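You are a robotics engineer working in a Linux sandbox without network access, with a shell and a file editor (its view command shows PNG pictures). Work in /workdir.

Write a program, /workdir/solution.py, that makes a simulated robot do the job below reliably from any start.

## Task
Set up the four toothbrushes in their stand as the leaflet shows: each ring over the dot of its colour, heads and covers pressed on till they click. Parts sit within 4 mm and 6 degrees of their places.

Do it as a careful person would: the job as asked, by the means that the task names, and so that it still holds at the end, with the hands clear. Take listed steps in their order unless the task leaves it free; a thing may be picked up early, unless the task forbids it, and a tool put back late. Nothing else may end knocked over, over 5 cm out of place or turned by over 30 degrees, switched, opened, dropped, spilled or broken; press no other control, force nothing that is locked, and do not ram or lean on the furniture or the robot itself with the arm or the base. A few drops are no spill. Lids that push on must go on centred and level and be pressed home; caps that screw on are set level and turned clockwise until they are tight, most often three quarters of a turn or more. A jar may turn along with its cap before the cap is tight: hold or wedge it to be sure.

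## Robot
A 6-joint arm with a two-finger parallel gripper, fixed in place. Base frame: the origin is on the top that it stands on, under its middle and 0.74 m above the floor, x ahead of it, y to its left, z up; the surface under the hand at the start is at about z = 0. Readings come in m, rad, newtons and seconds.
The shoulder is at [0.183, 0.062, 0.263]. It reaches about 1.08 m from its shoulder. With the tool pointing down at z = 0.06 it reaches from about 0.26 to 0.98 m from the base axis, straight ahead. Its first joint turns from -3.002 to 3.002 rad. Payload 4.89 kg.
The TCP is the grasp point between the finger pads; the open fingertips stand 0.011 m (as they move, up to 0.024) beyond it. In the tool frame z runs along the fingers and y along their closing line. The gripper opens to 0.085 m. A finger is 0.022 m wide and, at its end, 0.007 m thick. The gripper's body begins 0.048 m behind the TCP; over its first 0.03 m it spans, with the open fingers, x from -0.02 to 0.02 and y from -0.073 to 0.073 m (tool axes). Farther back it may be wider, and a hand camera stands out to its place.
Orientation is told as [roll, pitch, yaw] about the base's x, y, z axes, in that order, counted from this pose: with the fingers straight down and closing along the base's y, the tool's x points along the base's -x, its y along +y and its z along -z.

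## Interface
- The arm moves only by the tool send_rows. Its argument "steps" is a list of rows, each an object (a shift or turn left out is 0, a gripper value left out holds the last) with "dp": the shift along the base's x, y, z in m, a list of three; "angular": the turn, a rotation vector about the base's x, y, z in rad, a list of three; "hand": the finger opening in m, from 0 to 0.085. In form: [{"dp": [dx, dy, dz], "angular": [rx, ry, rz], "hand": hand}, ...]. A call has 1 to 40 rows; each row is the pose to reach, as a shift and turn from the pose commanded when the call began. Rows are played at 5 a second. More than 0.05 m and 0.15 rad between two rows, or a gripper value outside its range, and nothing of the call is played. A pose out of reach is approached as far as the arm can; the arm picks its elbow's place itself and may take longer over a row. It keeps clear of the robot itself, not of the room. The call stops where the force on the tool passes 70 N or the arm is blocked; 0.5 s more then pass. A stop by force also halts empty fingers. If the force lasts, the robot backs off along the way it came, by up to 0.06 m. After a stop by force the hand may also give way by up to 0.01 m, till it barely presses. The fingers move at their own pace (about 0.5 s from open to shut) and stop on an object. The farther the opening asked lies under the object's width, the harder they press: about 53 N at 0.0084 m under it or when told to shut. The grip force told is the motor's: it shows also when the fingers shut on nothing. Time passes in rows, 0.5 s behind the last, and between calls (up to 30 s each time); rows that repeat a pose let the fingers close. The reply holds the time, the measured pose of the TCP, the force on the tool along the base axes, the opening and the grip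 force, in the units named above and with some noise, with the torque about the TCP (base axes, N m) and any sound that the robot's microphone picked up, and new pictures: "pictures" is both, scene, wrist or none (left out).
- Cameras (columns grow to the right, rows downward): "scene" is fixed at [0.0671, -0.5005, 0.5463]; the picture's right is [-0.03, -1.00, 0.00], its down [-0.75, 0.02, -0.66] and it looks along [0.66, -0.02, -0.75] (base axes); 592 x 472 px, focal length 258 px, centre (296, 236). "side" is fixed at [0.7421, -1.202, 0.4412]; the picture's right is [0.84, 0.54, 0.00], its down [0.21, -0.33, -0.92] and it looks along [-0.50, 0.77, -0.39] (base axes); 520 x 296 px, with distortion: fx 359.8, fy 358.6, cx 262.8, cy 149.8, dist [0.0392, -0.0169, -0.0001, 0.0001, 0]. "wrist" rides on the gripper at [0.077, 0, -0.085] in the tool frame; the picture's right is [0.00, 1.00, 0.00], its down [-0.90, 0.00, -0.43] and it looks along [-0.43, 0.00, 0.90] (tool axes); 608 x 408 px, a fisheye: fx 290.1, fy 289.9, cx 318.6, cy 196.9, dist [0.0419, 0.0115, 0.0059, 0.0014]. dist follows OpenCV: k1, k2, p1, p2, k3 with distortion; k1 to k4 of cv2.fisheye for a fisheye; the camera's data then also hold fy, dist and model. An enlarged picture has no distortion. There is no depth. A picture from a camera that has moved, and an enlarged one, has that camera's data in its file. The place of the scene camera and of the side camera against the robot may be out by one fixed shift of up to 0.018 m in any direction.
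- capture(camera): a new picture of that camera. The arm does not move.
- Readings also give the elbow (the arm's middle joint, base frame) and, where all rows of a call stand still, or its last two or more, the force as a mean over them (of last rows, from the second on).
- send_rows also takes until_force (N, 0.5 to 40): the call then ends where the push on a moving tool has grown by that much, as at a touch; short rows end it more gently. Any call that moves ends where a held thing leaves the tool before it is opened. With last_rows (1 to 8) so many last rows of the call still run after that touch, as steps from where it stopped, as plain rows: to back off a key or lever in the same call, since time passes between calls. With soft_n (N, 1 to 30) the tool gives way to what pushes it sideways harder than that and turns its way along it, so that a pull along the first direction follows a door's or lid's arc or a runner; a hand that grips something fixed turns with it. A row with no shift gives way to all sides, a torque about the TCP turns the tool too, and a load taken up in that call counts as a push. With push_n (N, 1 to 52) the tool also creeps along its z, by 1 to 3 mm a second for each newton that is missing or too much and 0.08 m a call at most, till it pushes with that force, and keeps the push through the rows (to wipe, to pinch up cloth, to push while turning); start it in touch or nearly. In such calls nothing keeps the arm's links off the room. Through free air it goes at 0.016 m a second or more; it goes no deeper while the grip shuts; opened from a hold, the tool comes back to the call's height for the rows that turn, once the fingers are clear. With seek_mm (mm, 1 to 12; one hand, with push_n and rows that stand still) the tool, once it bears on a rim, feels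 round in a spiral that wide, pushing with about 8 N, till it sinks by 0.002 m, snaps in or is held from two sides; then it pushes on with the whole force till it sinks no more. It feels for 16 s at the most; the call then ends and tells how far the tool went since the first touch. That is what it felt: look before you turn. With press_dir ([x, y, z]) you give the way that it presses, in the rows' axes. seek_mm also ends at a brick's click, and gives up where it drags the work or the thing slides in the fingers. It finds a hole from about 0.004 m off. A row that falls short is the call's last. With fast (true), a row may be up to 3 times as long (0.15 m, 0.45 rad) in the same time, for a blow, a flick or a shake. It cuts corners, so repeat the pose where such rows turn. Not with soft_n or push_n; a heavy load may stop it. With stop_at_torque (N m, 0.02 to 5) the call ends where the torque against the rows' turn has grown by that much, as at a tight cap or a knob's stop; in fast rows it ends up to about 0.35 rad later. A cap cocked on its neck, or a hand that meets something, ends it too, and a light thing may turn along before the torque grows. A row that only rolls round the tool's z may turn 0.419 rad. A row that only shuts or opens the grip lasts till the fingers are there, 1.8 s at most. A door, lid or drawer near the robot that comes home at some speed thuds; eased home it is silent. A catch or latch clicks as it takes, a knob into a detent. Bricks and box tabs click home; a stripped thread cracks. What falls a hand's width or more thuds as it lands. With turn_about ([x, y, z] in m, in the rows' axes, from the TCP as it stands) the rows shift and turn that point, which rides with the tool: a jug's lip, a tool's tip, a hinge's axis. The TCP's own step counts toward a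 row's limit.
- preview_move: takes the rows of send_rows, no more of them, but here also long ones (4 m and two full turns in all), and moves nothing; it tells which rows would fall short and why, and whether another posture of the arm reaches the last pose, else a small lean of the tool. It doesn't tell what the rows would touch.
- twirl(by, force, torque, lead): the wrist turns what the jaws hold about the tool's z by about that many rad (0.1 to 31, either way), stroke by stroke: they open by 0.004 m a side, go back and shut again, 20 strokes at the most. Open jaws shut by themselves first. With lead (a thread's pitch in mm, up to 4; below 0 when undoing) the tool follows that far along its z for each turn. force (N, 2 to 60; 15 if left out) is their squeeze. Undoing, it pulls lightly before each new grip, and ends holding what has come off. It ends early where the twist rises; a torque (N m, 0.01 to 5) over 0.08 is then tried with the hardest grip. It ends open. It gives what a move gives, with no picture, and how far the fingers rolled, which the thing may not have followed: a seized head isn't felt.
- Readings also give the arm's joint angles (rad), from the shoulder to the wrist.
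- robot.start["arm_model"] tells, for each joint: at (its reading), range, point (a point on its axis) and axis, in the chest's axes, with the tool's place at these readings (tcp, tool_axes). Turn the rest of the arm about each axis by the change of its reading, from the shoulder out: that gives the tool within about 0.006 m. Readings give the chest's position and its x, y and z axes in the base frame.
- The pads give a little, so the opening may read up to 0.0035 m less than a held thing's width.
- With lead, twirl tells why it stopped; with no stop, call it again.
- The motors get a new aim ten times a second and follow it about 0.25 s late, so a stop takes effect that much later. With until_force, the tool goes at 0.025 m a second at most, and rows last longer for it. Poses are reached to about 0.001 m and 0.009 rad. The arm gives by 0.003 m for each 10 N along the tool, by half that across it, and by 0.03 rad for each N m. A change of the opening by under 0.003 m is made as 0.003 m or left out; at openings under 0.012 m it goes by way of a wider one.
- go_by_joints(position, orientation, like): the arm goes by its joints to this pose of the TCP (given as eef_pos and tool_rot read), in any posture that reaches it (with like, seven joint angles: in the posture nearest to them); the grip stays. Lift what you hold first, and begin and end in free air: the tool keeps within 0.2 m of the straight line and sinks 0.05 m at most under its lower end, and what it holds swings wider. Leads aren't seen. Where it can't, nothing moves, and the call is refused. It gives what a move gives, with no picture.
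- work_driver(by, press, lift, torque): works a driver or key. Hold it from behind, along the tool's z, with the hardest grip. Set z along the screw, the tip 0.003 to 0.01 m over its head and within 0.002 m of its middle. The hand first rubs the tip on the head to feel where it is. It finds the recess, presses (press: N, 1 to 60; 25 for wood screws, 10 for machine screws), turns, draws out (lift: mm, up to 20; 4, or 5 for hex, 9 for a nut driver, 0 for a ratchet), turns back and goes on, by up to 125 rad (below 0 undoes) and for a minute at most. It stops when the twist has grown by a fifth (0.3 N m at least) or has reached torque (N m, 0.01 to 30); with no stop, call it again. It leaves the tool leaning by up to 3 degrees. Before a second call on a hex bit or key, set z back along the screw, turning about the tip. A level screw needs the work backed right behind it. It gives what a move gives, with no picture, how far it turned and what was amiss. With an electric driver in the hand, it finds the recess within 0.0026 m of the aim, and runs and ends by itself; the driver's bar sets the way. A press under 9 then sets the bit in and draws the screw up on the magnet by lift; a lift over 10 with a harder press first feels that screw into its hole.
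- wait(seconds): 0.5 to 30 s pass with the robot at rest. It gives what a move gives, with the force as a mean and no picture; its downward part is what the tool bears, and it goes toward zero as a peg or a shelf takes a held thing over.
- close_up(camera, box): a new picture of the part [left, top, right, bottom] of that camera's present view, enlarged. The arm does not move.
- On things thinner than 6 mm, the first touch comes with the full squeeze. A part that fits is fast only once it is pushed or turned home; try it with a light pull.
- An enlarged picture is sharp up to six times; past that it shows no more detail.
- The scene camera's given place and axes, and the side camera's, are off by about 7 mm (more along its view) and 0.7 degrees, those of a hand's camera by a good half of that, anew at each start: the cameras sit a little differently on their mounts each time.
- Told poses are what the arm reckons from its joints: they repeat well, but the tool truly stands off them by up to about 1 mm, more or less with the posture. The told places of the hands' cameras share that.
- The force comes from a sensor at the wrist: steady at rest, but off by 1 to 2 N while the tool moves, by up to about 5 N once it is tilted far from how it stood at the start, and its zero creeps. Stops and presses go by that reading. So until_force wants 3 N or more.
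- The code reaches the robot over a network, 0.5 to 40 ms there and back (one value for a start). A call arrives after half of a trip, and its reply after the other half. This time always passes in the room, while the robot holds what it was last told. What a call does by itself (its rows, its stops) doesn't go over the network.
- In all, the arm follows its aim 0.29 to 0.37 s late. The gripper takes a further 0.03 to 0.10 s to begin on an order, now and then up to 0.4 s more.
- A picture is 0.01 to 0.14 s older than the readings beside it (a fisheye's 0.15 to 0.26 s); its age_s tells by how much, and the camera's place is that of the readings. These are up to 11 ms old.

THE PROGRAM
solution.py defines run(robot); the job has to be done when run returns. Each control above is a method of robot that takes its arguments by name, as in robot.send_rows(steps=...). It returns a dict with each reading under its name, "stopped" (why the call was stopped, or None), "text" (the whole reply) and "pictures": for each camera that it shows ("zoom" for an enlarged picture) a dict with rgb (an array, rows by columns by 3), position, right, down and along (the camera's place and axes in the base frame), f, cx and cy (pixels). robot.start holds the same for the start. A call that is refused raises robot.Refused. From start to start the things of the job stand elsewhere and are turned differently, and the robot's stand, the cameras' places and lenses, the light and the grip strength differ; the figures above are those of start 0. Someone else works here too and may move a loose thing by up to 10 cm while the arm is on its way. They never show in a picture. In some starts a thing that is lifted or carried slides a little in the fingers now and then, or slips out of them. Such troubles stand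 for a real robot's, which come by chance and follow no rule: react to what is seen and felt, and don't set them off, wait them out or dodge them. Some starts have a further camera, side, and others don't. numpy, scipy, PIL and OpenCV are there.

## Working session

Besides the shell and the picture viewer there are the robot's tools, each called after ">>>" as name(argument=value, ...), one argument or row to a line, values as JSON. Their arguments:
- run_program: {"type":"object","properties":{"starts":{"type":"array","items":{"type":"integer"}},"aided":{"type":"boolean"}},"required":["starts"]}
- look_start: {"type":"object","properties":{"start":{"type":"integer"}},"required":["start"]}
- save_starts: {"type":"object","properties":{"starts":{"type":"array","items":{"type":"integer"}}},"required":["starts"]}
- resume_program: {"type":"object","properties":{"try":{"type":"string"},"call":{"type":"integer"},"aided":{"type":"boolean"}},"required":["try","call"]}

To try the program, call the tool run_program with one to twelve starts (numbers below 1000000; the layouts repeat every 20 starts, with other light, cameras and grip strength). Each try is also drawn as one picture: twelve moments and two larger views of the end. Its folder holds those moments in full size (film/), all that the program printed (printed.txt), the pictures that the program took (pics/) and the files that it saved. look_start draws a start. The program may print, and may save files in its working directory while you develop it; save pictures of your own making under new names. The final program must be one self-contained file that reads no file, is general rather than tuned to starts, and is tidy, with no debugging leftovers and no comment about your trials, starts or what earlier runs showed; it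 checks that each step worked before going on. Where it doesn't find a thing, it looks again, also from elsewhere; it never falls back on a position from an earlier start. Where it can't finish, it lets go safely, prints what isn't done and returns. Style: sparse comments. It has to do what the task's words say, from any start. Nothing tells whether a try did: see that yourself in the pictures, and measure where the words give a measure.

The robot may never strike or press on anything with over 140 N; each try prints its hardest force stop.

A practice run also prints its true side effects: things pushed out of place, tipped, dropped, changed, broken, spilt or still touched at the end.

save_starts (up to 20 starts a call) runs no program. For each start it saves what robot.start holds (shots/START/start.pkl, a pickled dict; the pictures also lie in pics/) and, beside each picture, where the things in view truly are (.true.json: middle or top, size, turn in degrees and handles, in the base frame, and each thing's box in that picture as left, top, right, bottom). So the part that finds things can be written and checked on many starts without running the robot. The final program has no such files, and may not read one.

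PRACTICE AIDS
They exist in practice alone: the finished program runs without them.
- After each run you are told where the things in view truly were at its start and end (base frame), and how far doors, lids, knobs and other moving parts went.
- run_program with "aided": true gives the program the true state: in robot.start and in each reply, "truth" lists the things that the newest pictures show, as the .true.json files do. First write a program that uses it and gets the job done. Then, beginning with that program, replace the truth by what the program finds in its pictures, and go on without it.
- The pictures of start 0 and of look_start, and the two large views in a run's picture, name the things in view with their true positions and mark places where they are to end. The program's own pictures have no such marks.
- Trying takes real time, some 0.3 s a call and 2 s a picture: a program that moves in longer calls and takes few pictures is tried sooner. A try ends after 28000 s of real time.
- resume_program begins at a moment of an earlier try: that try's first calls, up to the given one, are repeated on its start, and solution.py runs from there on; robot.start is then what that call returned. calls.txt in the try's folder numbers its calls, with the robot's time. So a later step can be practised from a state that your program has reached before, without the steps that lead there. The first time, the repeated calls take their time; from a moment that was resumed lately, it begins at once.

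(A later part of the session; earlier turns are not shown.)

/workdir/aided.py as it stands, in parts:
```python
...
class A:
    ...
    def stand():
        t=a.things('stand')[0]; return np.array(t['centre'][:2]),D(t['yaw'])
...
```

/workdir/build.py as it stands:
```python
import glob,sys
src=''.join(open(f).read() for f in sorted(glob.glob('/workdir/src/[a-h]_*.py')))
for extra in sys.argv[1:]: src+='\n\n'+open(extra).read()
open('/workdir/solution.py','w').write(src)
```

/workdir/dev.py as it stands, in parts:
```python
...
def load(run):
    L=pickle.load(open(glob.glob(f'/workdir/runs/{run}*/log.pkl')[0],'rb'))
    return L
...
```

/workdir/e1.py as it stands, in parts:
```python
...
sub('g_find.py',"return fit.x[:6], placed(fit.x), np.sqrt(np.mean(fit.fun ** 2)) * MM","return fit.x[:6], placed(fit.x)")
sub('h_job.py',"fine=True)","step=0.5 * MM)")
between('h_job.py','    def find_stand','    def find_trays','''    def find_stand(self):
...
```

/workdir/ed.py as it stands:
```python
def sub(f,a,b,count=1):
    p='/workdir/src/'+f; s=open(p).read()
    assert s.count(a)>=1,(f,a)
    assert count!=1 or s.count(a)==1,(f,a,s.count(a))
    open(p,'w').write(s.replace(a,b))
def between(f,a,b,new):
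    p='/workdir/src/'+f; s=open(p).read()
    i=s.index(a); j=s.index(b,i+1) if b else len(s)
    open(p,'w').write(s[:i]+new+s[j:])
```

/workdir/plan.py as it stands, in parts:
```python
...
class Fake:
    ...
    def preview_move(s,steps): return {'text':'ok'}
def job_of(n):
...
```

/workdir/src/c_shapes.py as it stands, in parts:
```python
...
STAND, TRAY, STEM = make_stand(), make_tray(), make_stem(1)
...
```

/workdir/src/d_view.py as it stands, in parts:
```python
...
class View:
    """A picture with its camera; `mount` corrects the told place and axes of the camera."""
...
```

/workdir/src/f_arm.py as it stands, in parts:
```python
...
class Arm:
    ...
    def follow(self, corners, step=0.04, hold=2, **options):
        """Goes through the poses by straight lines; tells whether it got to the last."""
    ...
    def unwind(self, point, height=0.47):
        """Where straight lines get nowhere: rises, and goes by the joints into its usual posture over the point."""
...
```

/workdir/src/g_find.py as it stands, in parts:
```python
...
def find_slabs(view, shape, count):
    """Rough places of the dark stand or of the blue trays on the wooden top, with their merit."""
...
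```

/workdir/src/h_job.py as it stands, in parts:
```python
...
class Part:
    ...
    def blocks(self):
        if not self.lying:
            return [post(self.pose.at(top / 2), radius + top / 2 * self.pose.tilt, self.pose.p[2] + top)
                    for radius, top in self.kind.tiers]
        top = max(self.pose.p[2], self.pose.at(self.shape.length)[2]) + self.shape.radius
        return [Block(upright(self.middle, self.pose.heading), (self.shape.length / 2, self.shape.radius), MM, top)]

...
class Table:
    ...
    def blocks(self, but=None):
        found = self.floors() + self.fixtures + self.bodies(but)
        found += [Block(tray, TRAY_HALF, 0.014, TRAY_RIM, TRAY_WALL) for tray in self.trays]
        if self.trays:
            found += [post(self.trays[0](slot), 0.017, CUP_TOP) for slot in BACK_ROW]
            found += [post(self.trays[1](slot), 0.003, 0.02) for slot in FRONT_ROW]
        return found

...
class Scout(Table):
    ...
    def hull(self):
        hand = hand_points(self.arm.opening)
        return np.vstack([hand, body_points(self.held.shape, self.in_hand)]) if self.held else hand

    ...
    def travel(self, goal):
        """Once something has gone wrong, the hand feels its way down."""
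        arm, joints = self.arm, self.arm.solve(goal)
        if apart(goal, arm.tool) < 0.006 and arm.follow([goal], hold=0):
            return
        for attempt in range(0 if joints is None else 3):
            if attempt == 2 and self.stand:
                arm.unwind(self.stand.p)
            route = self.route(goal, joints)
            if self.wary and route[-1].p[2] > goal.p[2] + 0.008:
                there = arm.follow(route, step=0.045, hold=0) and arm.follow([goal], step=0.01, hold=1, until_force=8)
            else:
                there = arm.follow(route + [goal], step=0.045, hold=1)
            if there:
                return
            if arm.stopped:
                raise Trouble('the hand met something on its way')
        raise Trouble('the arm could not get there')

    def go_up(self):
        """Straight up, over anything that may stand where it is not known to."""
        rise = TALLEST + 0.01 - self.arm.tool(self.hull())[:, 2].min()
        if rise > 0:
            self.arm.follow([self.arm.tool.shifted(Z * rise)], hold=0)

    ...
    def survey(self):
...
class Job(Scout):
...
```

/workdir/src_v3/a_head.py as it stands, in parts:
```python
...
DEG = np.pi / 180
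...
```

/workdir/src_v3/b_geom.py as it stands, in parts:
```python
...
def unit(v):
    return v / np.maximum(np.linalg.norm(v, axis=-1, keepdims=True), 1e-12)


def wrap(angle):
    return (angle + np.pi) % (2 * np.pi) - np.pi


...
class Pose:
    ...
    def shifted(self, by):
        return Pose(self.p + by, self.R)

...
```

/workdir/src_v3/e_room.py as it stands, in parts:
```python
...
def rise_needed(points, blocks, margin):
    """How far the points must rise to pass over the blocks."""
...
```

View /workdir/v/a.png

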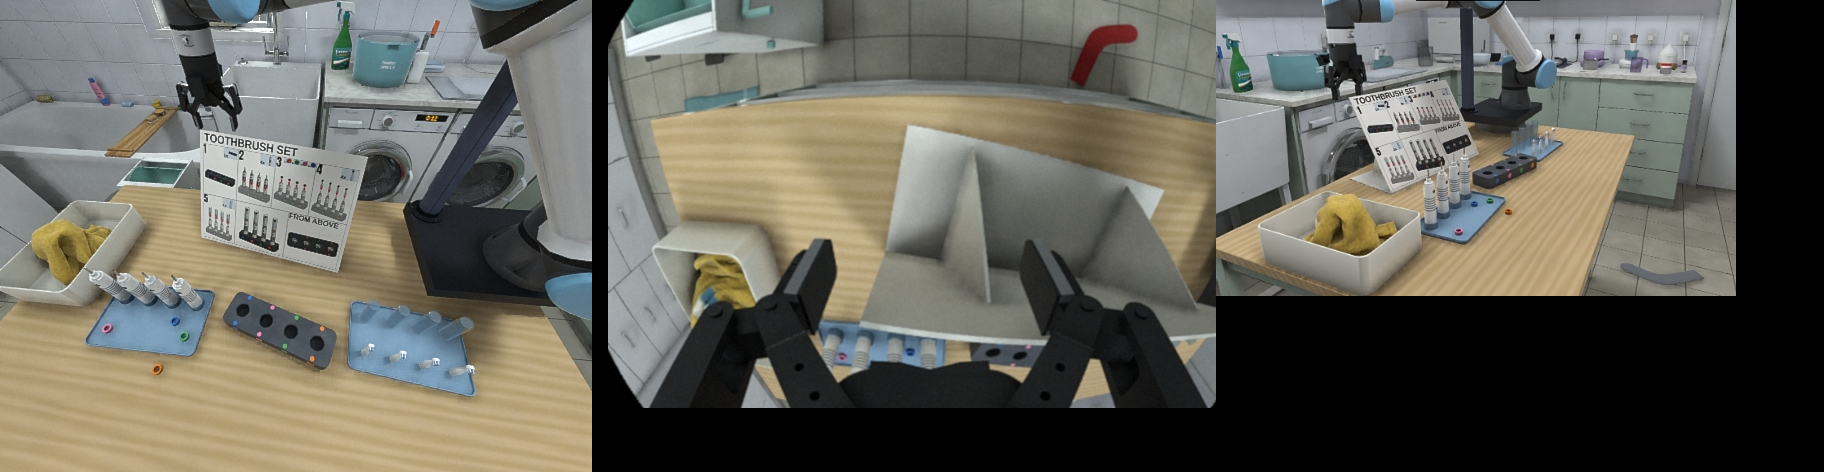

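```bash
cd /workdir && cat > solution.py <<'EOF'
import numpy as np
def run(robot):
    def pv(dp,a=(0,0,0)):
        print('PV',dp,a,robot.preview_move(steps=[{'dp':list(dp),'angular':list(a)}])['text'][:260])
    def go(dp,n):
        r=robot.send_rows(steps=[{'dp':list(np.array(dp)*(i+1)/n)} for i in range(n)]+[{'dp':list(dp)}])
        print('GO',dp,r['eef_pos'],r['stopped'],'|',r['text'][:330].replace('\n',' ; '))
    pv((0,0,0.054)); pv((0.04,0.01,0.054)); pv((0.04,0.01,0))
    go((0,0,0.054),2)
    for dp in ((0.04,0.01,0),(0.04,0,0),(0,0.04,0),(0,-0.04,0),(0,0,0.04),(0,0,-0.02),(0.3,0.1,0)): pv(dp)
    go((0.04,0.012,0),1)
EOF
```

```text
(no output)
```

>>> run_program(
  starts=[41],
  aided=true,
)

```text
start 41: the program ran to its end; ended at 3 s after 12 calls; force stops 0; side effects: none; picture: runs/036_start41/film.png
truly, at the start (base frame, m): toothbrush stand middle [0.238, -0.542, 0.018], turned 73.0 degrees; toothbrush handle middle [0.197, -0.93, 0.078], turned 90.0 degrees; blue marker ring middle [0.243, -0.785, 0.008], turned -2.0 degrees; toothbrush handle middle [0.197, -0.87, 0.078], turned 90.0 degrees; pink marker ring middle [0.273, -0.93, 0.008], turned 90.0 degrees; toothbrush handle middle [0.197, -0.81, 0.078], turned 90.0 degrees; green marker ring middle [0.273, -0.75, 0.008], turned 90.0 degrees; toothbrush handle middle [0.197, -0.75, 0.078], turned 90.0 degrees; orange marker ring middle [0.339, -0.781, 0.004], turned -108.0 degrees; sonic brush head middle [0.268, -0.352, 0.037], turned 84.0 degrees; travel cover middle [0.191, -0.343, 0.047], turned 84.0 degrees; sonic brush head middle [0.274, -0.292, 0.037], turned 84.0 degrees; travel cover middle [0.198, -0.284, 0.047], turned 84.0 degrees; sonic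 brush head middle [0.281, -0.232, 0.037], turned 84.0 degrees; travel cover middle [0.204, -0.224, 0.047], turned 84.0 degrees; sonic brush head middle [0.287, -0.173, 0.037], turned 84.0 degrees
truly, at the end (base frame, m): toothbrush stand middle [0.238, -0.542, 0.018], turned 73.0 degrees; toothbrush handle middle [0.197, -0.93, 0.078], turned 90.0 degrees; blue marker ring middle [0.243, -0.785, 0.008], turned -2.0 degrees; toothbrush handle middle [0.197, -0.87, 0.078], turned 90.0 degrees; pink marker ring middle [0.273, -0.93, 0.008], turned 90.0 degrees; toothbrush handle middle [0.197, -0.81, 0.078], turned 90.0 degrees; green marker ring middle [0.273, -0.75, 0.008], turned 90.0 degrees; toothbrush handle middle [0.197, -0.75, 0.078], turned 90.0 degrees; orange marker ring middle [0.339, -0.781, 0.004], turned -108.0 degrees; sonic brush head middle [0.268, -0.352, 0.037], turned 84.0 degrees; travel cover middle [0.191, -0.343, 0.047], turned 84.0 degrees; sonic brush head middle [0.274, -0.292, 0.037], turned 84.0 degrees; travel cover middle [0.198, -0.284, 0.047], turned 84.0 degrees; sonic brush head middle [0.281, -0.232, 0.037], turned 84.0 degrees; travel cover middle [0.204, -0.224, 0.047], turned 84.0 degrees; sonic brush head middle [0.287, -0.173, 0.037], turned 84.0 degrees
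PV (0, 0, 0.054) (0, 0, 0) every row is in reach
PV (0.04, 0.01, 0.054) (0, 0, 0) would fall short: row 1 (row 1: the arm would meet the robot's body; short by 0.035 m and 0.0 rad; no clear posture reaches the last pose from here; it does with the tool turned by [0.0, 0.262, 0.0] rad about the base axes)
PV (0.04, 0.01, 0) (0, 0, 0) every row is in reach
GO (0, 0, 0.054) [-0.1862, -0.7535, 0.3168] None | time_s: 1.4 ; eef_pos: [-0.1862, -0.7535, 0.3168] ; tool_rot: [-0.002, 0.002, 0.002] ; contact_force: [-0.5, 0.1, -0.4] ; ft_torque: [-0.02, -0.08, -0.01] ; gripper_width: 0.0853 ; grasp_force: 0.1 ; joint angles: [-2.056, 0.749, 0.0, 0.86, 1.611, 1.571, -2.059] ; elbow: [-0.0691, -0.259, 0.574] ; joints allow a turn about the tool's z of: [5.061
PV (0.04, 0.01, 0) (0, 0, 0) would fall short: row 1 (row 1: the arm would meet the robot's body; short by 0.04 m and 0.0 rad; no clear posture reaches the last pose from here; it does with the tool turned by [0.0, 0.262, 0.0] rad about the base axes)
PV (0.04, 0, 0) (0, 0, 0) every row is in reach
PV (0, 0.04, 0) (0, 0, 0) would fall short: row 1 (row 1: the arm would meet the robot's body; short by 0.04 m and 0.0 rad; no clear posture reaches the last pose from here; it does with the tool turned by [0.192, 0.192, 0.0] rad about the base axes)
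PV (0, -0.04, 0) (0, 0, 0) every row is in reach
PV (0, 0, 0.04) (0, 0, 0) would fall short: row 1 (row 1: the arm would meet the robot's body; short by 0.021 m and 0.0 rad; another posture of the arm reaches the last pose)
PV (0, 0, -0.02) (0, 0, 0) every row is in reach
PV (0.3, 0.1, 0) (0, 0, 0) would fall short: row 1 (row 1: the arm would meet the robot's body; short by 0.315 m and 0.0 rad; another posture of the arm reaches the last pose)
GO (0.04, 0.012, 0) [-0.1852, -0.7536, 0.3168] None | time_s: 2.6 ; eef_pos: [-0.1852, -0.7536, 0.3168] ; tool_rot: [0.0, 0.002, 0.002] ; contact_force: [-0.6, 0.0, -0.3] ; ft_torque: [0.0, -0.09, -0.01] ; gripper_width: 0.0853 ; grasp_force: 0.0 ; joint angles: [-2.054, 0.749, 0.0, 0.864, 1.613, 1.571, -2.058] ; elbow: [-0.068, -0.2592, 0.575] ; out of reach, approached as far as the arm can: row 1
```

>>> save_starts(
  starts=[100,101,102,103,104,105,106,107,108,109,110,111,112,113,114,115,116,117,118,119],
)

```text
shots/100: start.pkl, pics/000_scene.true.json, pics/000_wrist.true.json, pics/000_side.true.json
shots/101: start.pkl, pics/000_scene.true.json, pics/000_wrist.true.json, pics/000_side.true.json
shots/102: start.pkl, pics/000_scene.true.json, pics/000_wrist.true.json, pics/000_side.true.json
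shots/103: start.pkl, pics/000_scene.true.json, pics/000_wrist.true.json, pics/000_side.true.json
shots/104: start.pkl, pics/000_scene.true.json, pics/000_wrist.true.json, pics/000_side.true.json
shots/105: start.pkl, pics/000_scene.true.json, pics/000_wrist.true.json, pics/000_side.true.json
shots/106: start.pkl, pics/000_scene.true.json, pics/000_wrist.true.json, pics/000_side.true.json
shots/107: start.pkl, pics/000_scene.true.json, pics/000_wrist.true.json, pics/000_side.true.json
shots/108: start.pkl, pics/000_scene.true.json, pics/000_wrist.true.json, pics/000_side.true.json
shots/109: start.pkl, pics/000_scene.true.json, pics/000_wrist.true.json, pics/000_side.true.json
shots/110: start.pkl, pics/000_scene.true.json, pics/000_wrist.true.json, pics/000_side.true.json
shots/111: start.pkl, pics/000_scene.true.json, pics/000_wrist.true.json, pics/000_side.true.json
shots/112: start.pkl, pics/000_scene.true.json, pics/000_wrist.true.json, pics/000_side.true.json
shots/113: start.pkl, pics/000_scene.true.json, pics/000_wrist.true.json, pics/000_side.true.json
shots/114: start.pkl, pics/000_scene.true.json, pics/000_wrist.true.json, pics/000_side.true.json
shots/115: start.pkl, pics/000_scene.true.json, pics/000_wrist.true.json, pics/000_side.true.json
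shots/116: start.pkl, pics/000_scene.true.json, pics/000_wrist.true.json, pics/000_side.true.json
shots/117: start.pkl, pics/000_scene.true.json, pics/000_wrist.true.json, pics/000_side.true.json
shots/118: start.pkl, pics/000_scene.true.json, pics/000_wrist.true.json, pics/000_side.true.json
shots/119: start.pkl, pics/000_scene.true.json, pics/000_wrist.true.json, pics/000_side.true.json
```

>>> save_starts(
  starts=[120,121,122,123,124,125,126,127,128,129,130,131,132,133,134,135,136,137,138,139],
)

```text
shots/120: start.pkl, pics/000_scene.true.json, pics/000_wrist.true.json, pics/000_side.true.json
shots/121: start.pkl, pics/000_scene.true.json, pics/000_wrist.true.json, pics/000_side.true.json
shots/122: start.pkl, pics/000_scene.true.json, pics/000_wrist.true.json, pics/000_side.true.json
shots/123: start.pkl, pics/000_scene.true.json, pics/000_wrist.true.json, pics/000_side.true.json
shots/124: start.pkl, pics/000_scene.true.json, pics/000_wrist.true.json, pics/000_side.true.json
shots/125: start.pkl, pics/000_scene.true.json, pics/000_wrist.true.json, pics/000_side.true.json
shots/126: start.pkl, pics/000_scene.true.json, pics/000_wrist.true.json, pics/000_side.true.json
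shots/127: start.pkl, pics/000_scene.true.json, pics/000_wrist.true.json, pics/000_side.true.json
shots/128: start.pkl, pics/000_scene.true.json, pics/000_wrist.true.json, pics/000_side.true.json
shots/129: start.pkl, pics/000_scene.true.json, pics/000_wrist.true.json, pics/000_side.true.json
shots/130: start.pkl, pics/000_scene.true.json, pics/000_wrist.true.json, pics/000_side.true.json
shots/131: start.pkl, pics/000_scene.true.json, pics/000_wrist.true.json, pics/000_side.true.json
shots/132: start.pkl, pics/000_scene.true.json, pics/000_wrist.true.json, pics/000_side.true.json
shots/133: start.pkl, pics/000_scene.true.json, pics/000_wrist.true.json, pics/000_side.true.json
shots/134: start.pkl, pics/000_scene.true.json, pics/000_wrist.true.json, pics/000_side.true.json
shots/135: start.pkl, pics/000_scene.true.json, pics/000_wrist.true.json, pics/000_side.true.json
shots/136: start.pkl, pics/000_scene.true.json, pics/000_wrist.true.json, pics/000_side.true.json
shots/137: start.pkl, pics/000_scene.true.json, pics/000_wrist.true.json, pics/000_side.true.json
shots/138: start.pkl, pics/000_scene.true.json, pics/000_wrist.true.json, pics/000_side.true.json
shots/139: start.pkl, pics/000_scene.true.json, pics/000_wrist.true.json, pics/000_side.true.json
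```

>>> save_starts(
  starts=[140,141,142,143,144,145,146,147,148,149,150,151,152,153,154,155,156,157,158,159],
)

```text
shots/140: start.pkl, pics/000_scene.true.json, pics/000_wrist.true.json, pics/000_side.true.json
shots/141: start.pkl, pics/000_scene.true.json, pics/000_wrist.true.json, pics/000_side.true.json
shots/142: start.pkl, pics/000_scene.true.json, pics/000_wrist.true.json, pics/000_side.true.json
shots/143: start.pkl, pics/000_scene.true.json, pics/000_wrist.true.json, pics/000_side.true.json
shots/144: start.pkl, pics/000_scene.true.json, pics/000_wrist.true.json, pics/000_side.true.json
shots/145: start.pkl, pics/000_scene.true.json, pics/000_wrist.true.json, pics/000_side.true.json
shots/146: start.pkl, pics/000_scene.true.json, pics/000_wrist.true.json, pics/000_side.true.json
shots/147: start.pkl, pics/000_scene.true.json, pics/000_wrist.true.json, pics/000_side.true.json
shots/148: start.pkl, pics/000_scene.true.json, pics/000_wrist.true.json, pics/000_side.true.json
shots/149: start.pkl, pics/000_scene.true.json, pics/000_wrist.true.json, pics/000_side.true.json
shots/150: start.pkl, pics/000_scene.true.json, pics/000_wrist.true.json, pics/000_side.true.json
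shots/151: start.pkl, pics/000_scene.true.json, pics/000_wrist.true.json, pics/000_side.true.json
shots/152: start.pkl, pics/000_scene.true.json, pics/000_wrist.true.json, pics/000_side.true.json
shots/153: start.pkl, pics/000_scene.true.json, pics/000_wrist.true.json, pics/000_side.true.json
shots/154: start.pkl, pics/000_scene.true.json, pics/000_wrist.true.json, pics/000_side.true.json
shots/155: start.pkl, pics/000_scene.true.json, pics/000_wrist.true.json, pics/000_side.true.json
shots/156: start.pkl, pics/000_scene.true.json, pics/000_wrist.true.json, pics/000_side.true.json
shots/157: start.pkl, pics/000_scene.true.json, pics/000_wrist.true.json, pics/000_side.true.json
shots/158: start.pkl, pics/000_scene.true.json, pics/000_wrist.true.json, pics/000_side.true.json
shots/159: start.pkl, pics/000_scene.true.json, pics/000_wrist.true.json, pics/000_side.true.json
```

>>> save_starts(
  starts=[160,161,162,163,164,165,166,167,168,169,170,171,172,173,174,175,176,177,178,179],
)

```text
shots/160: start.pkl, pics/000_scene.true.json, pics/000_wrist.true.json, pics/000_side.true.json
shots/161: start.pkl, pics/000_scene.true.json, pics/000_wrist.true.json, pics/000_side.true.json
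shots/162: start.pkl, pics/000_scene.true.json, pics/000_wrist.true.json, pics/000_side.true.json
shots/163: start.pkl, pics/000_scene.true.json, pics/000_wrist.true.json, pics/000_side.true.json
shots/164: start.pkl, pics/000_scene.true.json, pics/000_wrist.true.json, pics/000_side.true.json
shots/165: start.pkl, pics/000_scene.true.json, pics/000_wrist.true.json, pics/000_side.true.json
shots/166: start.pkl, pics/000_scene.true.json, pics/000_wrist.true.json, pics/000_side.true.json
shots/167: start.pkl, pics/000_scene.true.json, pics/000_wrist.true.json, pics/000_side.true.json
shots/168: start.pkl, pics/000_scene.true.json, pics/000_wrist.true.json, pics/000_side.true.json
shots/169: start.pkl, pics/000_scene.true.json, pics/000_wrist.true.json, pics/000_side.true.json
shots/170: start.pkl, pics/000_scene.true.json, pics/000_wrist.true.json, pics/000_side.true.json
shots/171: start.pkl, pics/000_scene.true.json, pics/000_wrist.true.json, pics/000_side.true.json
shots/172: start.pkl, pics/000_scene.true.json, pics/000_wrist.true.json, pics/000_side.true.json
shots/173: start.pkl, pics/000_scene.true.json, pics/000_wrist.true.json, pics/000_side.true.json
shots/174: start.pkl, pics/000_scene.true.json, pics/000_wrist.true.json, pics/000_side.true.json
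shots/175: start.pkl, pics/000_scene.true.json, pics/000_wrist.true.json, pics/000_side.true.json
shots/176: start.pkl, pics/000_scene.true.json, pics/000_wrist.true.json, pics/000_side.true.json
shots/177: start.pkl, pics/000_scene.true.json, pics/000_wrist.true.json, pics/000_side.true.json
shots/178: start.pkl, pics/000_scene.true.json, pics/000_wrist.true.json, pics/000_side.true.json
shots/179: start.pkl, pics/000_scene.true.json, pics/000_wrist.true.json, pics/000_side.true.json
```

```bash
cd /workdir && python3 build.py; cat > sp.py <<'EOF'
import pickle,glob,numpy as np
rows=[]
for f in glob.glob('/workdir/shots/*/start.pkl'):
    s=pickle.load(open(f,'rb')); n=int(f.split('/')[-2]); rows.append((s['joint angles'][0],n,s['eef_pos'],s['elbow'],np.round(s['pictures']['scene']['position'],2).tolist(),s['tool_rot']))
rows.sort()
for r in rows[:16]+rows[-3:]: print(*r[:5])
P=np.array([r[2] for r in rows]); print(len(P),P.min(0),P.max(0),np.abs([r[5] for r in rows]).max(0))
EOF
python3 sp.py
```

```text
-2.056 41 [-0.1861, -0.7536, 0.263] [-0.071, -0.264, 0.5701] [0.38, -0.5, 0.55]
-2.007 148 [-0.0566, -0.5694, 0.3601] [0.0319, -0.076, 0.6799] [0.22, -0.65, 0.7]
-1.99 11 [-0.0431, -0.5589, 0.2818] [0.0289, -0.0871, 0.6781] [0.05, -0.65, 0.7]
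-1.977 104 [-0.124, -0.7657, 0.2812] [-0.047, -0.2671, 0.5761] [0.05, -0.65, 0.7]
-1.972 115 [-0.0326, -0.5596, 0.2572] [0.0273, -0.096, 0.676] [0.22, -0.5, 0.7]
-1.965 107 [-0.0284, -0.5595, 0.26] [0.0282, -0.094, 0.6761] [0.39, -0.65, 0.7]
-1.962 144 [-0.0263, -0.5599, 0.3599] [0.0411, -0.0649, 0.6829] [0.21, -0.65, 0.7]
-1.946 113 [0.0263, -0.4512, 0.2858] [0.076, 0.0208, 0.6872] [0.39, -0.65, 0.7]
-1.943 170 [0.0126, -0.4897, 0.3239] [0.0662, -0.0042, 0.688] [0.06, -0.64, 0.54]
-1.941 15 [-0.0951, -0.77, 0.2944] [-0.0361, -0.267, 0.5789] [0.21, -0.65, 0.7]
-1.941 120 [-0.0017, -0.5308, 0.283] [0.0451, -0.0568, 0.6843] [0.06, -0.64, 0.54]
-1.939 137 [-0.0935, -0.7701, 0.3194] [-0.0351, -0.2659, 0.581] [0.05, -0.65, 0.7]
-1.934 118 [-0.0148, -0.574, 0.2545] [0.026, -0.1079, 0.6731] [0.39, -0.5, 0.54]
-1.932 136 [-0.0877, -0.7707, 0.3558] [-0.0329, -0.266, 0.5811] [0.06, -0.65, 0.7]
-1.918 1 [-0.0772, -0.7722, 0.3394] [-0.0291, -0.2668, 0.5822] [0.39, -0.65, 0.7]
-1.915 178 [-0.0744, -0.7726, 0.2745] [-0.03, -0.2709, 0.5782] [0.21, -0.5, 0.7]
-0.454 128 [0.5429, -0.0861, 0.3469] [0.057, 0.0089, 0.6879] [0.07, -0.5, 0.71]
-0.438 108 [0.5124, -0.0636, 0.3302] [0.0281, 0.0229, 0.686] [0.07, -0.5, 0.55]
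-0.431 116 [0.6135, -0.1077, 0.2568] [0.1519, -0.035, 0.677] [0.23, -0.65, 0.7]
104 [-0.1861 -0.7726  0.2529] [ 0.6135 -0.063   0.3601] [0.004 0.003 0.004]
```

```bash
cd /workdir && cat > /tmp/e.py <<'EOF'
from ed import *
sub('h_job.py','''        for attempt in range(0 if joints is None else 3):
            if attempt == 2 and self.stand:
                arm.unwind(self.stand.p)
''','''        for attempt in range(0 if joints is None else 4):
            if attempt == 3 and self.stand:
                arm.unwind(self.stand.p)
            elif attempt >= 2:
                self.sidestep(goal)
''')
sub('h_job.py','''    def go_up(self):''','''    def sidestep(self, goal):
        """Where the arm stops short of the robot's own body: a little outwards, then round the base."""
        arm = self.arm
        out = unit((arm.tool.p - arm.pivots[0]) * (1, 1, 0))
        side = np.cross(Z, out) * np.sign(np.cross(out, goal.p - arm.tool.p)[2])
        poses = [arm.tool.shifted(0.02 * out + way * side) for way in (0, 0.04, 0.08, 0.12)]
        rise = rise_needed(np.vstack([pose(self.hull()) for pose in poses]), self.blocks(), 0.018) + 0.011
        arm.follow([pose.shifted(Z * max(rise, 0)) for pose in poses], hold=0)

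    def go_up(self):''')
EOF
cat > x_survey.py <<'EOF'
Job.work=lambda s:s.survey()
Job.report=lambda s:print([p.colour for p in s.parts if p.lost],'lost')
EOF
./go.sh "dbg.py x_survey.py"
```

```text
built
```

>>> run_program(
  starts=[41,148,104,115,113,136,108,116],
  aided=true,
)

```text
start 41: the program ran to its end; ended at 53 s after 26 calls; force stops 0; side effects: none; picture: runs/041_start41/film.png
truly, at the start (base frame, m): toothbrush stand middle [0.238, -0.542, 0.018], turned 73.0 degrees; toothbrush handle middle [0.197, -0.93, 0.078], turned 90.0 degrees; blue marker ring middle [0.243, -0.785, 0.008], turned -2.0 degrees; toothbrush handle middle [0.197, -0.87, 0.078], turned 90.0 degrees; pink marker ring middle [0.273, -0.93, 0.008], turned 90.0 degrees; toothbrush handle middle [0.197, -0.81, 0.078], turned 90.0 degrees; green marker ring middle [0.273, -0.75, 0.008], turned 90.0 degrees; toothbrush handle middle [0.197, -0.75, 0.078], turned 90.0 degrees; orange marker ring middle [0.339, -0.781, 0.004], turned -108.0 degrees; sonic brush head middle [0.268, -0.352, 0.037], turned 84.0 degrees; travel cover middle [0.191, -0.343, 0.047], turned 84.0 degrees; sonic brush head middle [0.274, -0.292, 0.037], turned 84.0 degrees; travel cover middle [0.198, -0.284, 0.047], turned 84.0 degrees; sonic brush head middle [0.281, -0.232, 0.037], turned 84.0 degrees; travel cover middle [0.204, -0.224, 0.047], turned 84.0 degrees; sonic brush head middle [0.287, -0.173, 0.037], turned 84.0 degrees
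truly, at the end (base frame, m): toothbrush stand middle [0.238, -0.542, 0.018], turned 73.0 degrees; toothbrush handle middle [0.197, -0.93, 0.078], turned 90.0 degrees; blue marker ring middle [0.243, -0.785, 0.008], turned -2.0 degrees; toothbrush handle middle [0.197, -0.87, 0.078], turned 90.0 degrees; pink marker ring middle [0.273, -0.93, 0.008], turned 90.0 degrees; toothbrush handle middle [0.197, -0.81, 0.078], turned 90.0 degrees; green marker ring middle [0.273, -0.75, 0.008], turned 90.0 degrees; toothbrush handle middle [0.197, -0.75, 0.078], turned 90.0 degrees; orange marker ring middle [0.339, -0.781, 0.004], turned -108.0 degrees; sonic brush head middle [0.268, -0.352, 0.037], turned 84.0 degrees; travel cover middle [0.191, -0.343, 0.047], turned 84.0 degrees; sonic brush head middle [0.274, -0.292, 0.037], turned 84.0 degrees; travel cover middle [0.198, -0.284, 0.047], turned 84.0 degrees; sonic brush head middle [0.281, -0.232, 0.037], turned 84.0 degrees; travel cover middle [0.204, -0.224, 0.047], turned 84.0 degrees; sonic brush head middle [0.287, -0.173, 0.037], turned 84.0 degrees
[] lost
real 51 s, cpu 7 s, pictures 12

start 148: the program ran to its end; ended at 49 s after 23 calls; force stops 0; side effects: none; picture: runs/041_start148/film.png
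truly, at the start (base frame, m): toothbrush stand middle [0.394, -0.481, 0.018], turned 126.0 degrees; toothbrush handle middle [0.297, -0.88, 0.078], turned 90.0 degrees; blue marker ring middle [0.373, -0.76, 0.008], turned 90.0 degrees; toothbrush handle middle [0.297, -0.82, 0.078], turned 90.0 degrees; pink marker ring middle [0.373, -0.88, 0.008], turned 90.0 degrees; toothbrush handle middle [0.297, -0.76, 0.078], turned 90.0 degrees; green marker ring middle [0.373, -0.7, 0.008], turned 90.0 degrees; toothbrush handle middle [0.297, -0.7, 0.078], turned 90.0 degrees; orange marker ring middle [0.457, -0.798, 0.004], turned 159.0 degrees; sonic brush head middle [0.374, -0.3, 0.037], turned 90.0 degrees; travel cover middle [0.297, -0.3, 0.047], turned 90.0 degrees; sonic brush head middle [0.374, -0.24, 0.037], turned 90.0 degrees; travel cover middle [0.297, -0.24, 0.047], turned 90.0 degrees; sonic brush head middle [0.374, -0.18, 0.037], turned 90.0 degrees; travel cover middle [0.297, -0.18, 0.047], turned 90.0 degrees; sonic brush head middle [0.374, -0.12, 0.037], turned 90.0 degrees
truly, at the end (base frame, m): toothbrush stand middle [0.394, -0.481, 0.018], turned 126.0 degrees; toothbrush handle middle [0.297, -0.88, 0.078], turned 90.0 degrees; blue marker ring middle [0.373, -0.76, 0.008], turned 90.0 degrees; toothbrush handle middle [0.297, -0.82, 0.078], turned 90.0 degrees; pink marker ring middle [0.373, -0.88, 0.008], turned 90.0 degrees; toothbrush handle middle [0.297, -0.76, 0.078], turned 90.0 degrees; green marker ring middle [0.373, -0.7, 0.008], turned 90.0 degrees; toothbrush handle middle [0.297, -0.7, 0.078], turned 90.0 degrees; orange marker ring middle [0.457, -0.798, 0.004], turned 159.0 degrees; sonic brush head middle [0.374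, -0.3, 0.037], turned 90.0 degrees; travel cover middle [0.297, -0.3, 0.047], turned 90.0 degrees; sonic brush head middle [0.374, -0.24, 0.037], turned 90.0 degrees; travel cover middle [0.297, -0.24, 0.047], turned 90.0 degrees; sonic brush head middle [0.374, -0.18, 0.037], turned 90.0 degrees; travel cover middle [0.297, -0.18, 0.047], turned 90.0 degrees; sonic brush head middle [0.374, -0.12, 0.037], turned 90.0 degrees
[] lost
real 51 s, cpu 7 s, pictures 12

start 104: the program ran to its end; ended at 49 s after 23 calls; force stops 0; side effects: none; picture: runs/041_start104/film.png
truly, at the start (base frame, m): toothbrush stand middle [0.396, -0.557, 0.018], turned 133.0 degrees; toothbrush handle middle [0.297, -0.93, 0.078], turned 90.0 degrees; blue marker ring middle [0.387, -0.869, 0.008], turned 63.0 degrees; toothbrush handle middle [0.297, -0.87, 0.078], turned 90.0 degrees; pink marker ring middle [0.373, -0.93, 0.008], turned 90.0 degrees; toothbrush handle middle [0.297, -0.81, 0.078], turned 90.0 degrees; green marker ring middle [0.373, -0.75, 0.008], turned 90.0 degrees; toothbrush handle middle [0.297, -0.75, 0.078], turned 90.0 degrees; orange marker ring middle [0.432, -0.857, 0.004], turned 3.0 degrees; sonic brush head middle [0.374, -0.35, 0.037], turned 90.0 degrees; travel cover middle [0.297, -0.35, 0.047], turned 90.0 degrees; sonic brush head middle [0.374, -0.29, 0.037], turned 90.0 degrees; travel cover middle [0.297, -0.29, 0.047], turned 90.0 degrees; sonic brush head middle [0.374, -0.23, 0.037], turned 90.0 degrees; travel cover middle [0.297, -0.23, 0.047], turned 90.0 degrees; sonic brush head middle [0.374, -0.17, 0.037], turned 90.0 degrees
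truly, at the end (base frame, m): toothbrush stand middle [0.396, -0.557, 0.018], turned 133.0 degrees; toothbrush handle middle [0.297, -0.93, 0.078], turned 90.0 degrees; blue marker ring middle [0.387, -0.869, 0.008], turned 63.0 degrees; toothbrush handle middle [0.297, -0.87, 0.078], turned 90.0 degrees; pink marker ring middle [0.373, -0.93, 0.008], turned 90.0 degrees; toothbrush handle middle [0.297, -0.81, 0.078], turned 90.0 degrees; green marker ring middle [0.373, -0.75, 0.008], turned 90.0 degrees; toothbrush handle middle [0.297, -0.75, 0.078], turned 90.0 degrees; orange marker ring middle [0.432, -0.857, 0.004], turned 3.0 degrees; sonic brush head middle [0.374, -0.35, 0.037], turned 90.0 degrees; travel cover middle [0.297, -0.35, 0.047], turned 90.0 degrees; sonic brush head middle [0.374, -0.29, 0.037], turned 90.0 degrees; travel cover middle [0.297, -0.29, 0.047], turned 90.0 degrees; sonic brush head middle [0.374, -0.23, 0.037], turned 90.0 degrees; travel cover middle [0.297, -0.23, 0.047], turned 90.0 degrees; sonic brush head middle [0.374, -0.17, 0.037], turned 90.0 degrees
[] lost
real 49 s, cpu 7 s, pictures 12

start 115: the program ran to its end; ended at 45 s after 23 calls; force stops 0; side effects: none; picture: runs/041_start115/film.png
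truly, at the start (base frame, m): toothbrush stand middle [0.345, -0.506, 0.018], turned -20.0 degrees; toothbrush handle middle [0.227, -0.842, 0.078], turned 77.0 degrees; blue marker ring middle [0.352, -0.743, 0.008], turned 51.0 degrees; toothbrush handle middle [0.241, -0.783, 0.078], turned 77.0 degrees; pink marker ring middle [0.301, -0.858, 0.008], turned 77.0 degrees; toothbrush handle middle [0.254, -0.725, 0.078], turned 77.0 degrees; green marker ring middle [0.341, -0.683, 0.008], turned 77.0 degrees; toothbrush handle middle [0.267, -0.666, 0.078], turned 77.0 degrees; orange marker ring middle [0.359, -0.824, 0.004], turned -17.0 degrees; sonic brush head middle [0.319, -0.305, 0.037], turned 85.0 degrees; travel cover middle [0.242, -0.298, 0.047], turned 85.0 degrees; sonic brush head middle [0.324, -0.245, 0.037], turned 85.0 degrees; travel cover middle [0.247, -0.238, 0.047], turned 85.0 degrees; sonic brush head middle [0.329, -0.185, 0.037], turned 85.0 degrees; travel cover middle [0.253, -0.178, 0.047], turned 85.0 degrees; sonic brush head middle [0.335, -0.125, 0.037], turned 85.0 degrees
truly, at the end (base frame, m): toothbrush stand middle [0.345, -0.506, 0.018], turned -20.0 degrees; toothbrush handle middle [0.227, -0.842, 0.078], turned 77.0 degrees; blue marker ring middle [0.352, -0.743, 0.008], turned 51.0 degrees; toothbrush handle middle [0.241, -0.783, 0.078], turned 77.0 degrees; pink marker ring middle [0.301, -0.858, 0.008], turned 77.0 degrees; toothbrush handle middle [0.254, -0.725, 0.078], turned 77.0 degrees; green marker ring middle [0.341, -0.683, 0.008], turned 77.0 degrees; toothbrush handle middle [0.267, -0.666, 0.078], turned 77.0 degrees; orange marker ring middle [0.359, -0.824, 0.004], turned -17.0 degrees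; sonic brush head middle [0.319, -0.305, 0.037], turned 85.0 degrees; travel cover middle [0.242, -0.298, 0.047], turned 85.0 degrees; sonic brush head middle [0.324, -0.245, 0.037], turned 85.0 degrees; travel cover middle [0.247, -0.238, 0.047], turned 85.0 degrees; sonic brush head middle [0.329, -0.185, 0.037], turned 85.0 degrees; travel cover middle [0.253, -0.178, 0.047], turned 85.0 degrees; sonic brush head middle [0.335, -0.125, 0.037], turned 85.0 degrees
[] lost
real 48 s, cpu 7 s, pictures 12

start 113: the program ran to its end; ended at 50 s after 23 calls; force stops 0; side effects: none; picture: runs/041_start113/film.png
truly, at the start (base frame, m): toothbrush stand middle [0.353, -0.544, 0.018], turned 61.0 degrees; toothbrush handle middle [0.247, -0.93, 0.078], turned 90.0 degrees; blue marker ring middle [0.301, -0.837, 0.008], turned 124.0 degrees; toothbrush handle middle [0.247, -0.87, 0.078], turned 90.0 degrees; pink marker ring middle [0.323, -0.93, 0.008], turned 90.0 degrees; toothbrush handle middle [0.247, -0.81, 0.078], turned 90.0 degrees; green marker ring middle [0.323, -0.75, 0.008], turned 90.0 degrees; toothbrush handle middle [0.247, -0.75, 0.078], turned 90.0 degrees; orange marker ring middle [0.404, -0.768, 0.004], turned -126.0 degrees; sonic brush head middle [0.335, -0.355, 0.037], turned 95.0 degrees; travel cover middle [0.259, -0.362, 0.047], turned 95.0 degrees; sonic brush head middle [0.33, -0.295, 0.037], turned 95.0 degrees; travel cover middle [0.253, -0.302, 0.047], turned 95.0 degrees; sonic brush head middle [0.324, -0.235, 0.037], turned 95.0 degrees; travel cover middle [0.248, -0.242, 0.047], turned 95.0 degrees; sonic brush head middle [0.319, -0.176, 0.037], turned 95.0 degrees
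truly, at the end (base frame, m): toothbrush stand middle [0.353, -0.544, 0.018], turned 61.0 degrees; toothbrush handle middle [0.247, -0.93, 0.078], turned 90.0 degrees; blue marker ring middle [0.301, -0.837, 0.008], turned 124.0 degrees; toothbrush handle middle [0.247, -0.87, 0.078], turned 90.0 degrees; pink marker ring middle [0.323, -0.93, 0.008], turned 90.0 degrees; toothbrush handle middle [0.247, -0.81, 0.078], turned 90.0 degrees; green marker ring middle [0.323, -0.75, 0.008], turned 90.0 degrees; toothbrush handle middle [0.247, -0.75, 0.078], turned 90.0 degrees; orange marker ring middle [0.404, -0.768, 0.004], turned -126.0 degrees; sonic brush head middle [0.335, -0.355, 0.037], turned 95.0 degrees; travel cover middle [0.259, -0.362, 0.047], turned 95.0 degrees; sonic brush head middle [0.33, -0.295, 0.037], turned 95.0 degrees; travel cover middle [0.253, -0.302, 0.047], turned 95.0 degrees; sonic brush head middle [0.324, -0.235, 0.037], turned 95.0 degrees; travel cover middle [0.248, -0.242, 0.047], turned 95.0 degrees; sonic brush head middle [0.319, -0.176, 0.037], turned 95.0 degrees
[] lost
real 49 s, cpu 7 s, pictures 12

start 136: the program ran to its end; ended at 47 s after 23 calls; force stops 0; side effects: none; picture: runs/041_start136/film.png
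truly, at the start (base frame, m): toothbrush stand middle [0.335, -0.499, 0.018], turned -58.0 degrees; toothbrush handle middle [0.301, -0.885, 0.078], turned 92.0 degrees; blue marker ring middle [0.425, -0.806, 0.004], turned -82.0 degrees; toothbrush handle middle [0.299, -0.825, 0.078], turned 92.0 degrees; pink marker ring middle [0.377, -0.882, 0.008], turned 92.0 degrees; toothbrush handle middle [0.296, -0.765, 0.078], turned 92.0 degrees; green marker ring middle [0.37, -0.702, 0.008], turned 92.0 degrees; toothbrush handle middle [0.294, -0.705, 0.078], turned 92.0 degrees; orange marker ring middle [0.453, -0.765, 0.004], turned 176.0 degrees; sonic brush head middle [0.374, -0.3, 0.037], turned 90.0 degrees; travel cover middle [0.297, -0.3, 0.047], turned 90.0 degrees; sonic brush head middle [0.374, -0.24, 0.037], turned 90.0 degrees; travel cover middle [0.297, -0.24, 0.047], turned 90.0 degrees; sonic brush head middle [0.374, -0.18, 0.037], turned 90.0 degrees; travel cover middle [0.297, -0.18, 0.047], turned 90.0 degrees; sonic brush head middle [0.374, -0.12, 0.037], turned 90.0 degrees
truly, at the end (base frame, m): toothbrush stand middle [0.335, -0.499, 0.018], turned -58.0 degrees; toothbrush handle middle [0.301, -0.885, 0.078], turned 92.0 degrees; blue marker ring middle [0.425, -0.806, 0.004], turned -82.0 degrees; toothbrush handle middle [0.299, -0.825, 0.078], turned 92.0 degrees; pink marker ring middle [0.377, -0.882, 0.008], turned 92.0 degrees; toothbrush handle middle [0.296, -0.765, 0.078], turned 92.0 degrees; green marker ring middle [0.37, -0.702, 0.008], turned 92.0 degrees; toothbrush handle middle [0.294, -0.705, 0.078], turned 92.0 degrees; orange marker ring middle [0.453, -0.765, 0.004], turned 176.0 degrees; sonic brush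 head middle [0.374, -0.3, 0.037], turned 90.0 degrees; travel cover middle [0.297, -0.3, 0.047], turned 90.0 degrees; sonic brush head middle [0.374, -0.24, 0.037], turned 90.0 degrees; travel cover middle [0.297, -0.24, 0.047], turned 90.0 degrees; sonic brush head middle [0.374, -0.18, 0.037], turned 90.0 degrees; travel cover middle [0.297, -0.18, 0.047], turned 90.0 degrees; sonic brush head middle [0.374, -0.12, 0.037], turned 90.0 degrees
[] lost
real 48 s, cpu 7 s, pictures 12

start 108: the program ran to its end; ended at 49 s after 23 calls; force stops 0; side effects: none; picture: runs/041_start108/film.png
truly, at the start (base frame, m): toothbrush stand middle [0.394, -0.481, 0.018], turned 126.0 degrees; toothbrush handle middle [0.297, -0.88, 0.078], turned 90.0 degrees; blue marker ring middle [0.373, -0.76, 0.008], turned 90.0 degrees; toothbrush handle middle [0.297, -0.82, 0.078], turned 90.0 degrees; pink marker ring middle [0.373, -0.88, 0.008], turned 90.0 degrees; toothbrush handle middle [0.297, -0.76, 0.078], turned 90.0 degrees; green marker ring middle [0.373, -0.7, 0.008], turned 90.0 degrees; toothbrush handle middle [0.297, -0.7, 0.078], turned 90.0 degrees; orange marker ring middle [0.457, -0.798, 0.004], turned 159.0 degrees; sonic brush head middle [0.374, -0.3, 0.037], turned 90.0 degrees; travel cover middle [0.297, -0.3, 0.047], turned 90.0 degrees; sonic brush head middle [0.374, -0.24, 0.037], turned 90.0 degrees; travel cover middle [0.297, -0.24, 0.047], turned 90.0 degrees; sonic brush head middle [0.374, -0.18, 0.037], turned 90.0 degrees; travel cover middle [0.297, -0.18, 0.047], turned 90.0 degrees; sonic brush head middle [0.374, -0.12, 0.037], turned 90.0 degrees
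truly, at the end (base frame, m): toothbrush stand middle [0.394, -0.481, 0.018], turned 126.0 degrees; toothbrush handle middle [0.297, -0.88, 0.078], turned 90.0 degrees; blue marker ring middle [0.373, -0.76, 0.008], turned 90.0 degrees; toothbrush handle middle [0.297, -0.82, 0.078], turned 90.0 degrees; pink marker ring middle [0.373, -0.88, 0.008], turned 90.0 degrees; toothbrush handle middle [0.297, -0.76, 0.078], turned 90.0 degrees; green marker ring middle [0.373, -0.7, 0.008], turned 90.0 degrees; toothbrush handle middle [0.297, -0.7, 0.078], turned 90.0 degrees; orange marker ring middle [0.457, -0.798, 0.004], turned 159.0 degrees; sonic brush head middle [0.374, -0.3, 0.037], turned 90.0 degrees; travel cover middle [0.297, -0.3, 0.047], turned 90.0 degrees; sonic brush head middle [0.374, -0.24, 0.037], turned 90.0 degrees; travel cover middle [0.297, -0.24, 0.047], turned 90.0 degrees; sonic brush head middle [0.374, -0.18, 0.037], turned 90.0 degrees; travel cover middle [0.297, -0.18, 0.047], turned 90.0 degrees; sonic brush head middle [0.374, -0.12, 0.037], turned 90.0 degrees
[] lost
real 47 s, cpu 7 s, pictures 12

start 116: the program ran to its end; ended at 48 s after 23 calls; force stops 0; side effects: none; picture: runs/041_start116/film.png
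truly, at the start (base frame, m): toothbrush stand middle [0.335, -0.499, 0.018], turned -58.0 degrees; toothbrush handle middle [0.302, -0.885, 0.078], turned 92.0 degrees; blue marker ring middle [0.426, -0.806, 0.004], turned -82.0 degrees; toothbrush handle middle [0.299, -0.825, 0.078], turned 92.0 degrees; pink marker ring middle [0.377, -0.882, 0.008], turned 92.0 degrees; toothbrush handle middle [0.296, -0.765, 0.078], turned 92.0 degrees; green marker ring middle [0.37, -0.702, 0.008], turned 92.0 degrees; toothbrush handle middle [0.294, -0.705, 0.078], turned 92.0 degrees; orange marker ring middle [0.453, -0.765, 0.004], turned 176.0 degrees; sonic brush head middle [0.374, -0.3, 0.037], turned 90.0 degrees; travel cover middle [0.297, -0.3, 0.047], turned 90.0 degrees; sonic brush head middle [0.374, -0.24, 0.037], turned 90.0 degrees; travel cover middle [0.297, -0.24, 0.047], turned 90.0 degrees; sonic brush head middle [0.374, -0.18, 0.037], turned 90.0 degrees; travel cover middle [0.297, -0.18, 0.047], turned 90.0 degrees; sonic brush head middle [0.374, -0.12, 0.037], turned 90.0 degrees
truly, at the end (base frame, m): toothbrush stand middle [0.335, -0.499, 0.018], turned -58.0 degrees; toothbrush handle middle [0.302, -0.885, 0.078], turned 92.0 degrees; blue marker ring middle [0.426, -0.806, 0.004], turned -82.0 degrees; toothbrush handle middle [0.299, -0.825, 0.078], turned 92.0 degrees; pink marker ring middle [0.377, -0.882, 0.008], turned 92.0 degrees; toothbrush handle middle [0.296, -0.765, 0.078], turned 92.0 degrees; green marker ring middle [0.37, -0.702, 0.008], turned 92.0 degrees; toothbrush handle middle [0.294, -0.705, 0.078], turned 92.0 degrees; orange marker ring middle [0.453, -0.765, 0.004], turned 176.0 degrees; sonic brush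 head middle [0.374, -0.3, 0.037], turned 90.0 degrees; travel cover middle [0.297, -0.3, 0.047], turned 90.0 degrees; sonic brush head middle [0.374, -0.24, 0.037], turned 90.0 degrees; travel cover middle [0.297, -0.24, 0.047], turned 90.0 degrees; sonic brush head middle [0.374, -0.18, 0.037], turned 90.0 degrees; travel cover middle [0.297, -0.18, 0.047], turned 90.0 degrees; sonic brush head middle [0.374, -0.12, 0.037], turned 90.0 degrees
[] lost
real 47 s, cpu 7 s, pictures 12
```

```bash
cd /workdir && python3 build.py && cp -r src src_v4; cat > gs.py <<'EOF'
from plan import *
from multiprocessing import Pool
def one(n):
    j=job_of(n); v=View(j.robot.start['pictures']['scene'])
    s=find_slabs(v,STAND,1); t=find_slabs(v,TRAY,2)
    e=lambda p,q:(np.linalg.norm((p.p-q.p)[:2])*1000,abs(wrap(2*(p.yaw-q.yaw))/2)/DEG)
    out=[e(s[0][1],j.stand)+(s[0][0],)] if s else [(999,0,0)]
    for tr in j.trays: out.append(min([e(p,tr)+(m,) for m,p in t] or [(999,0,0)]))
    return n,np.array(out)
if __name__=='__main__':
    ns=sorted(int(f.split('/')[-2]) for f in glob.glob('/workdir/shots/*/start.pkl'))
    with Pool(2) as p: R=p.map(one,ns)
    A=np.array([r[1] for r in R]); print('median',np.median(A,0).ravel(),'\nmax',A.max(0).ravel(),'\nmin merit',A[:,:,2].min(0))
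    for n,o in R:
        if o[:,0].max()>35 or o[:,1].max()>9: print(n,o.ravel())
EOF
time python3 gs.py
```

```text
median [11.98  1.    0.86 11.9   2.    0.68 11.33  2.    0.85] 
max [37.01  3.    0.93 37.74  3.    0.82 32.65  2.    0.91] 
min merit [0.7  0.53 0.72]
122 [37.01  0.    0.84 37.74  2.    0.67 27.54  2.    0.82]
real	0m30.387s
user	0m57.918s
sys	0m1.804s
```

```bash
cd /workdir && python3 build.py dbg.py
```

```text
(no output)
```

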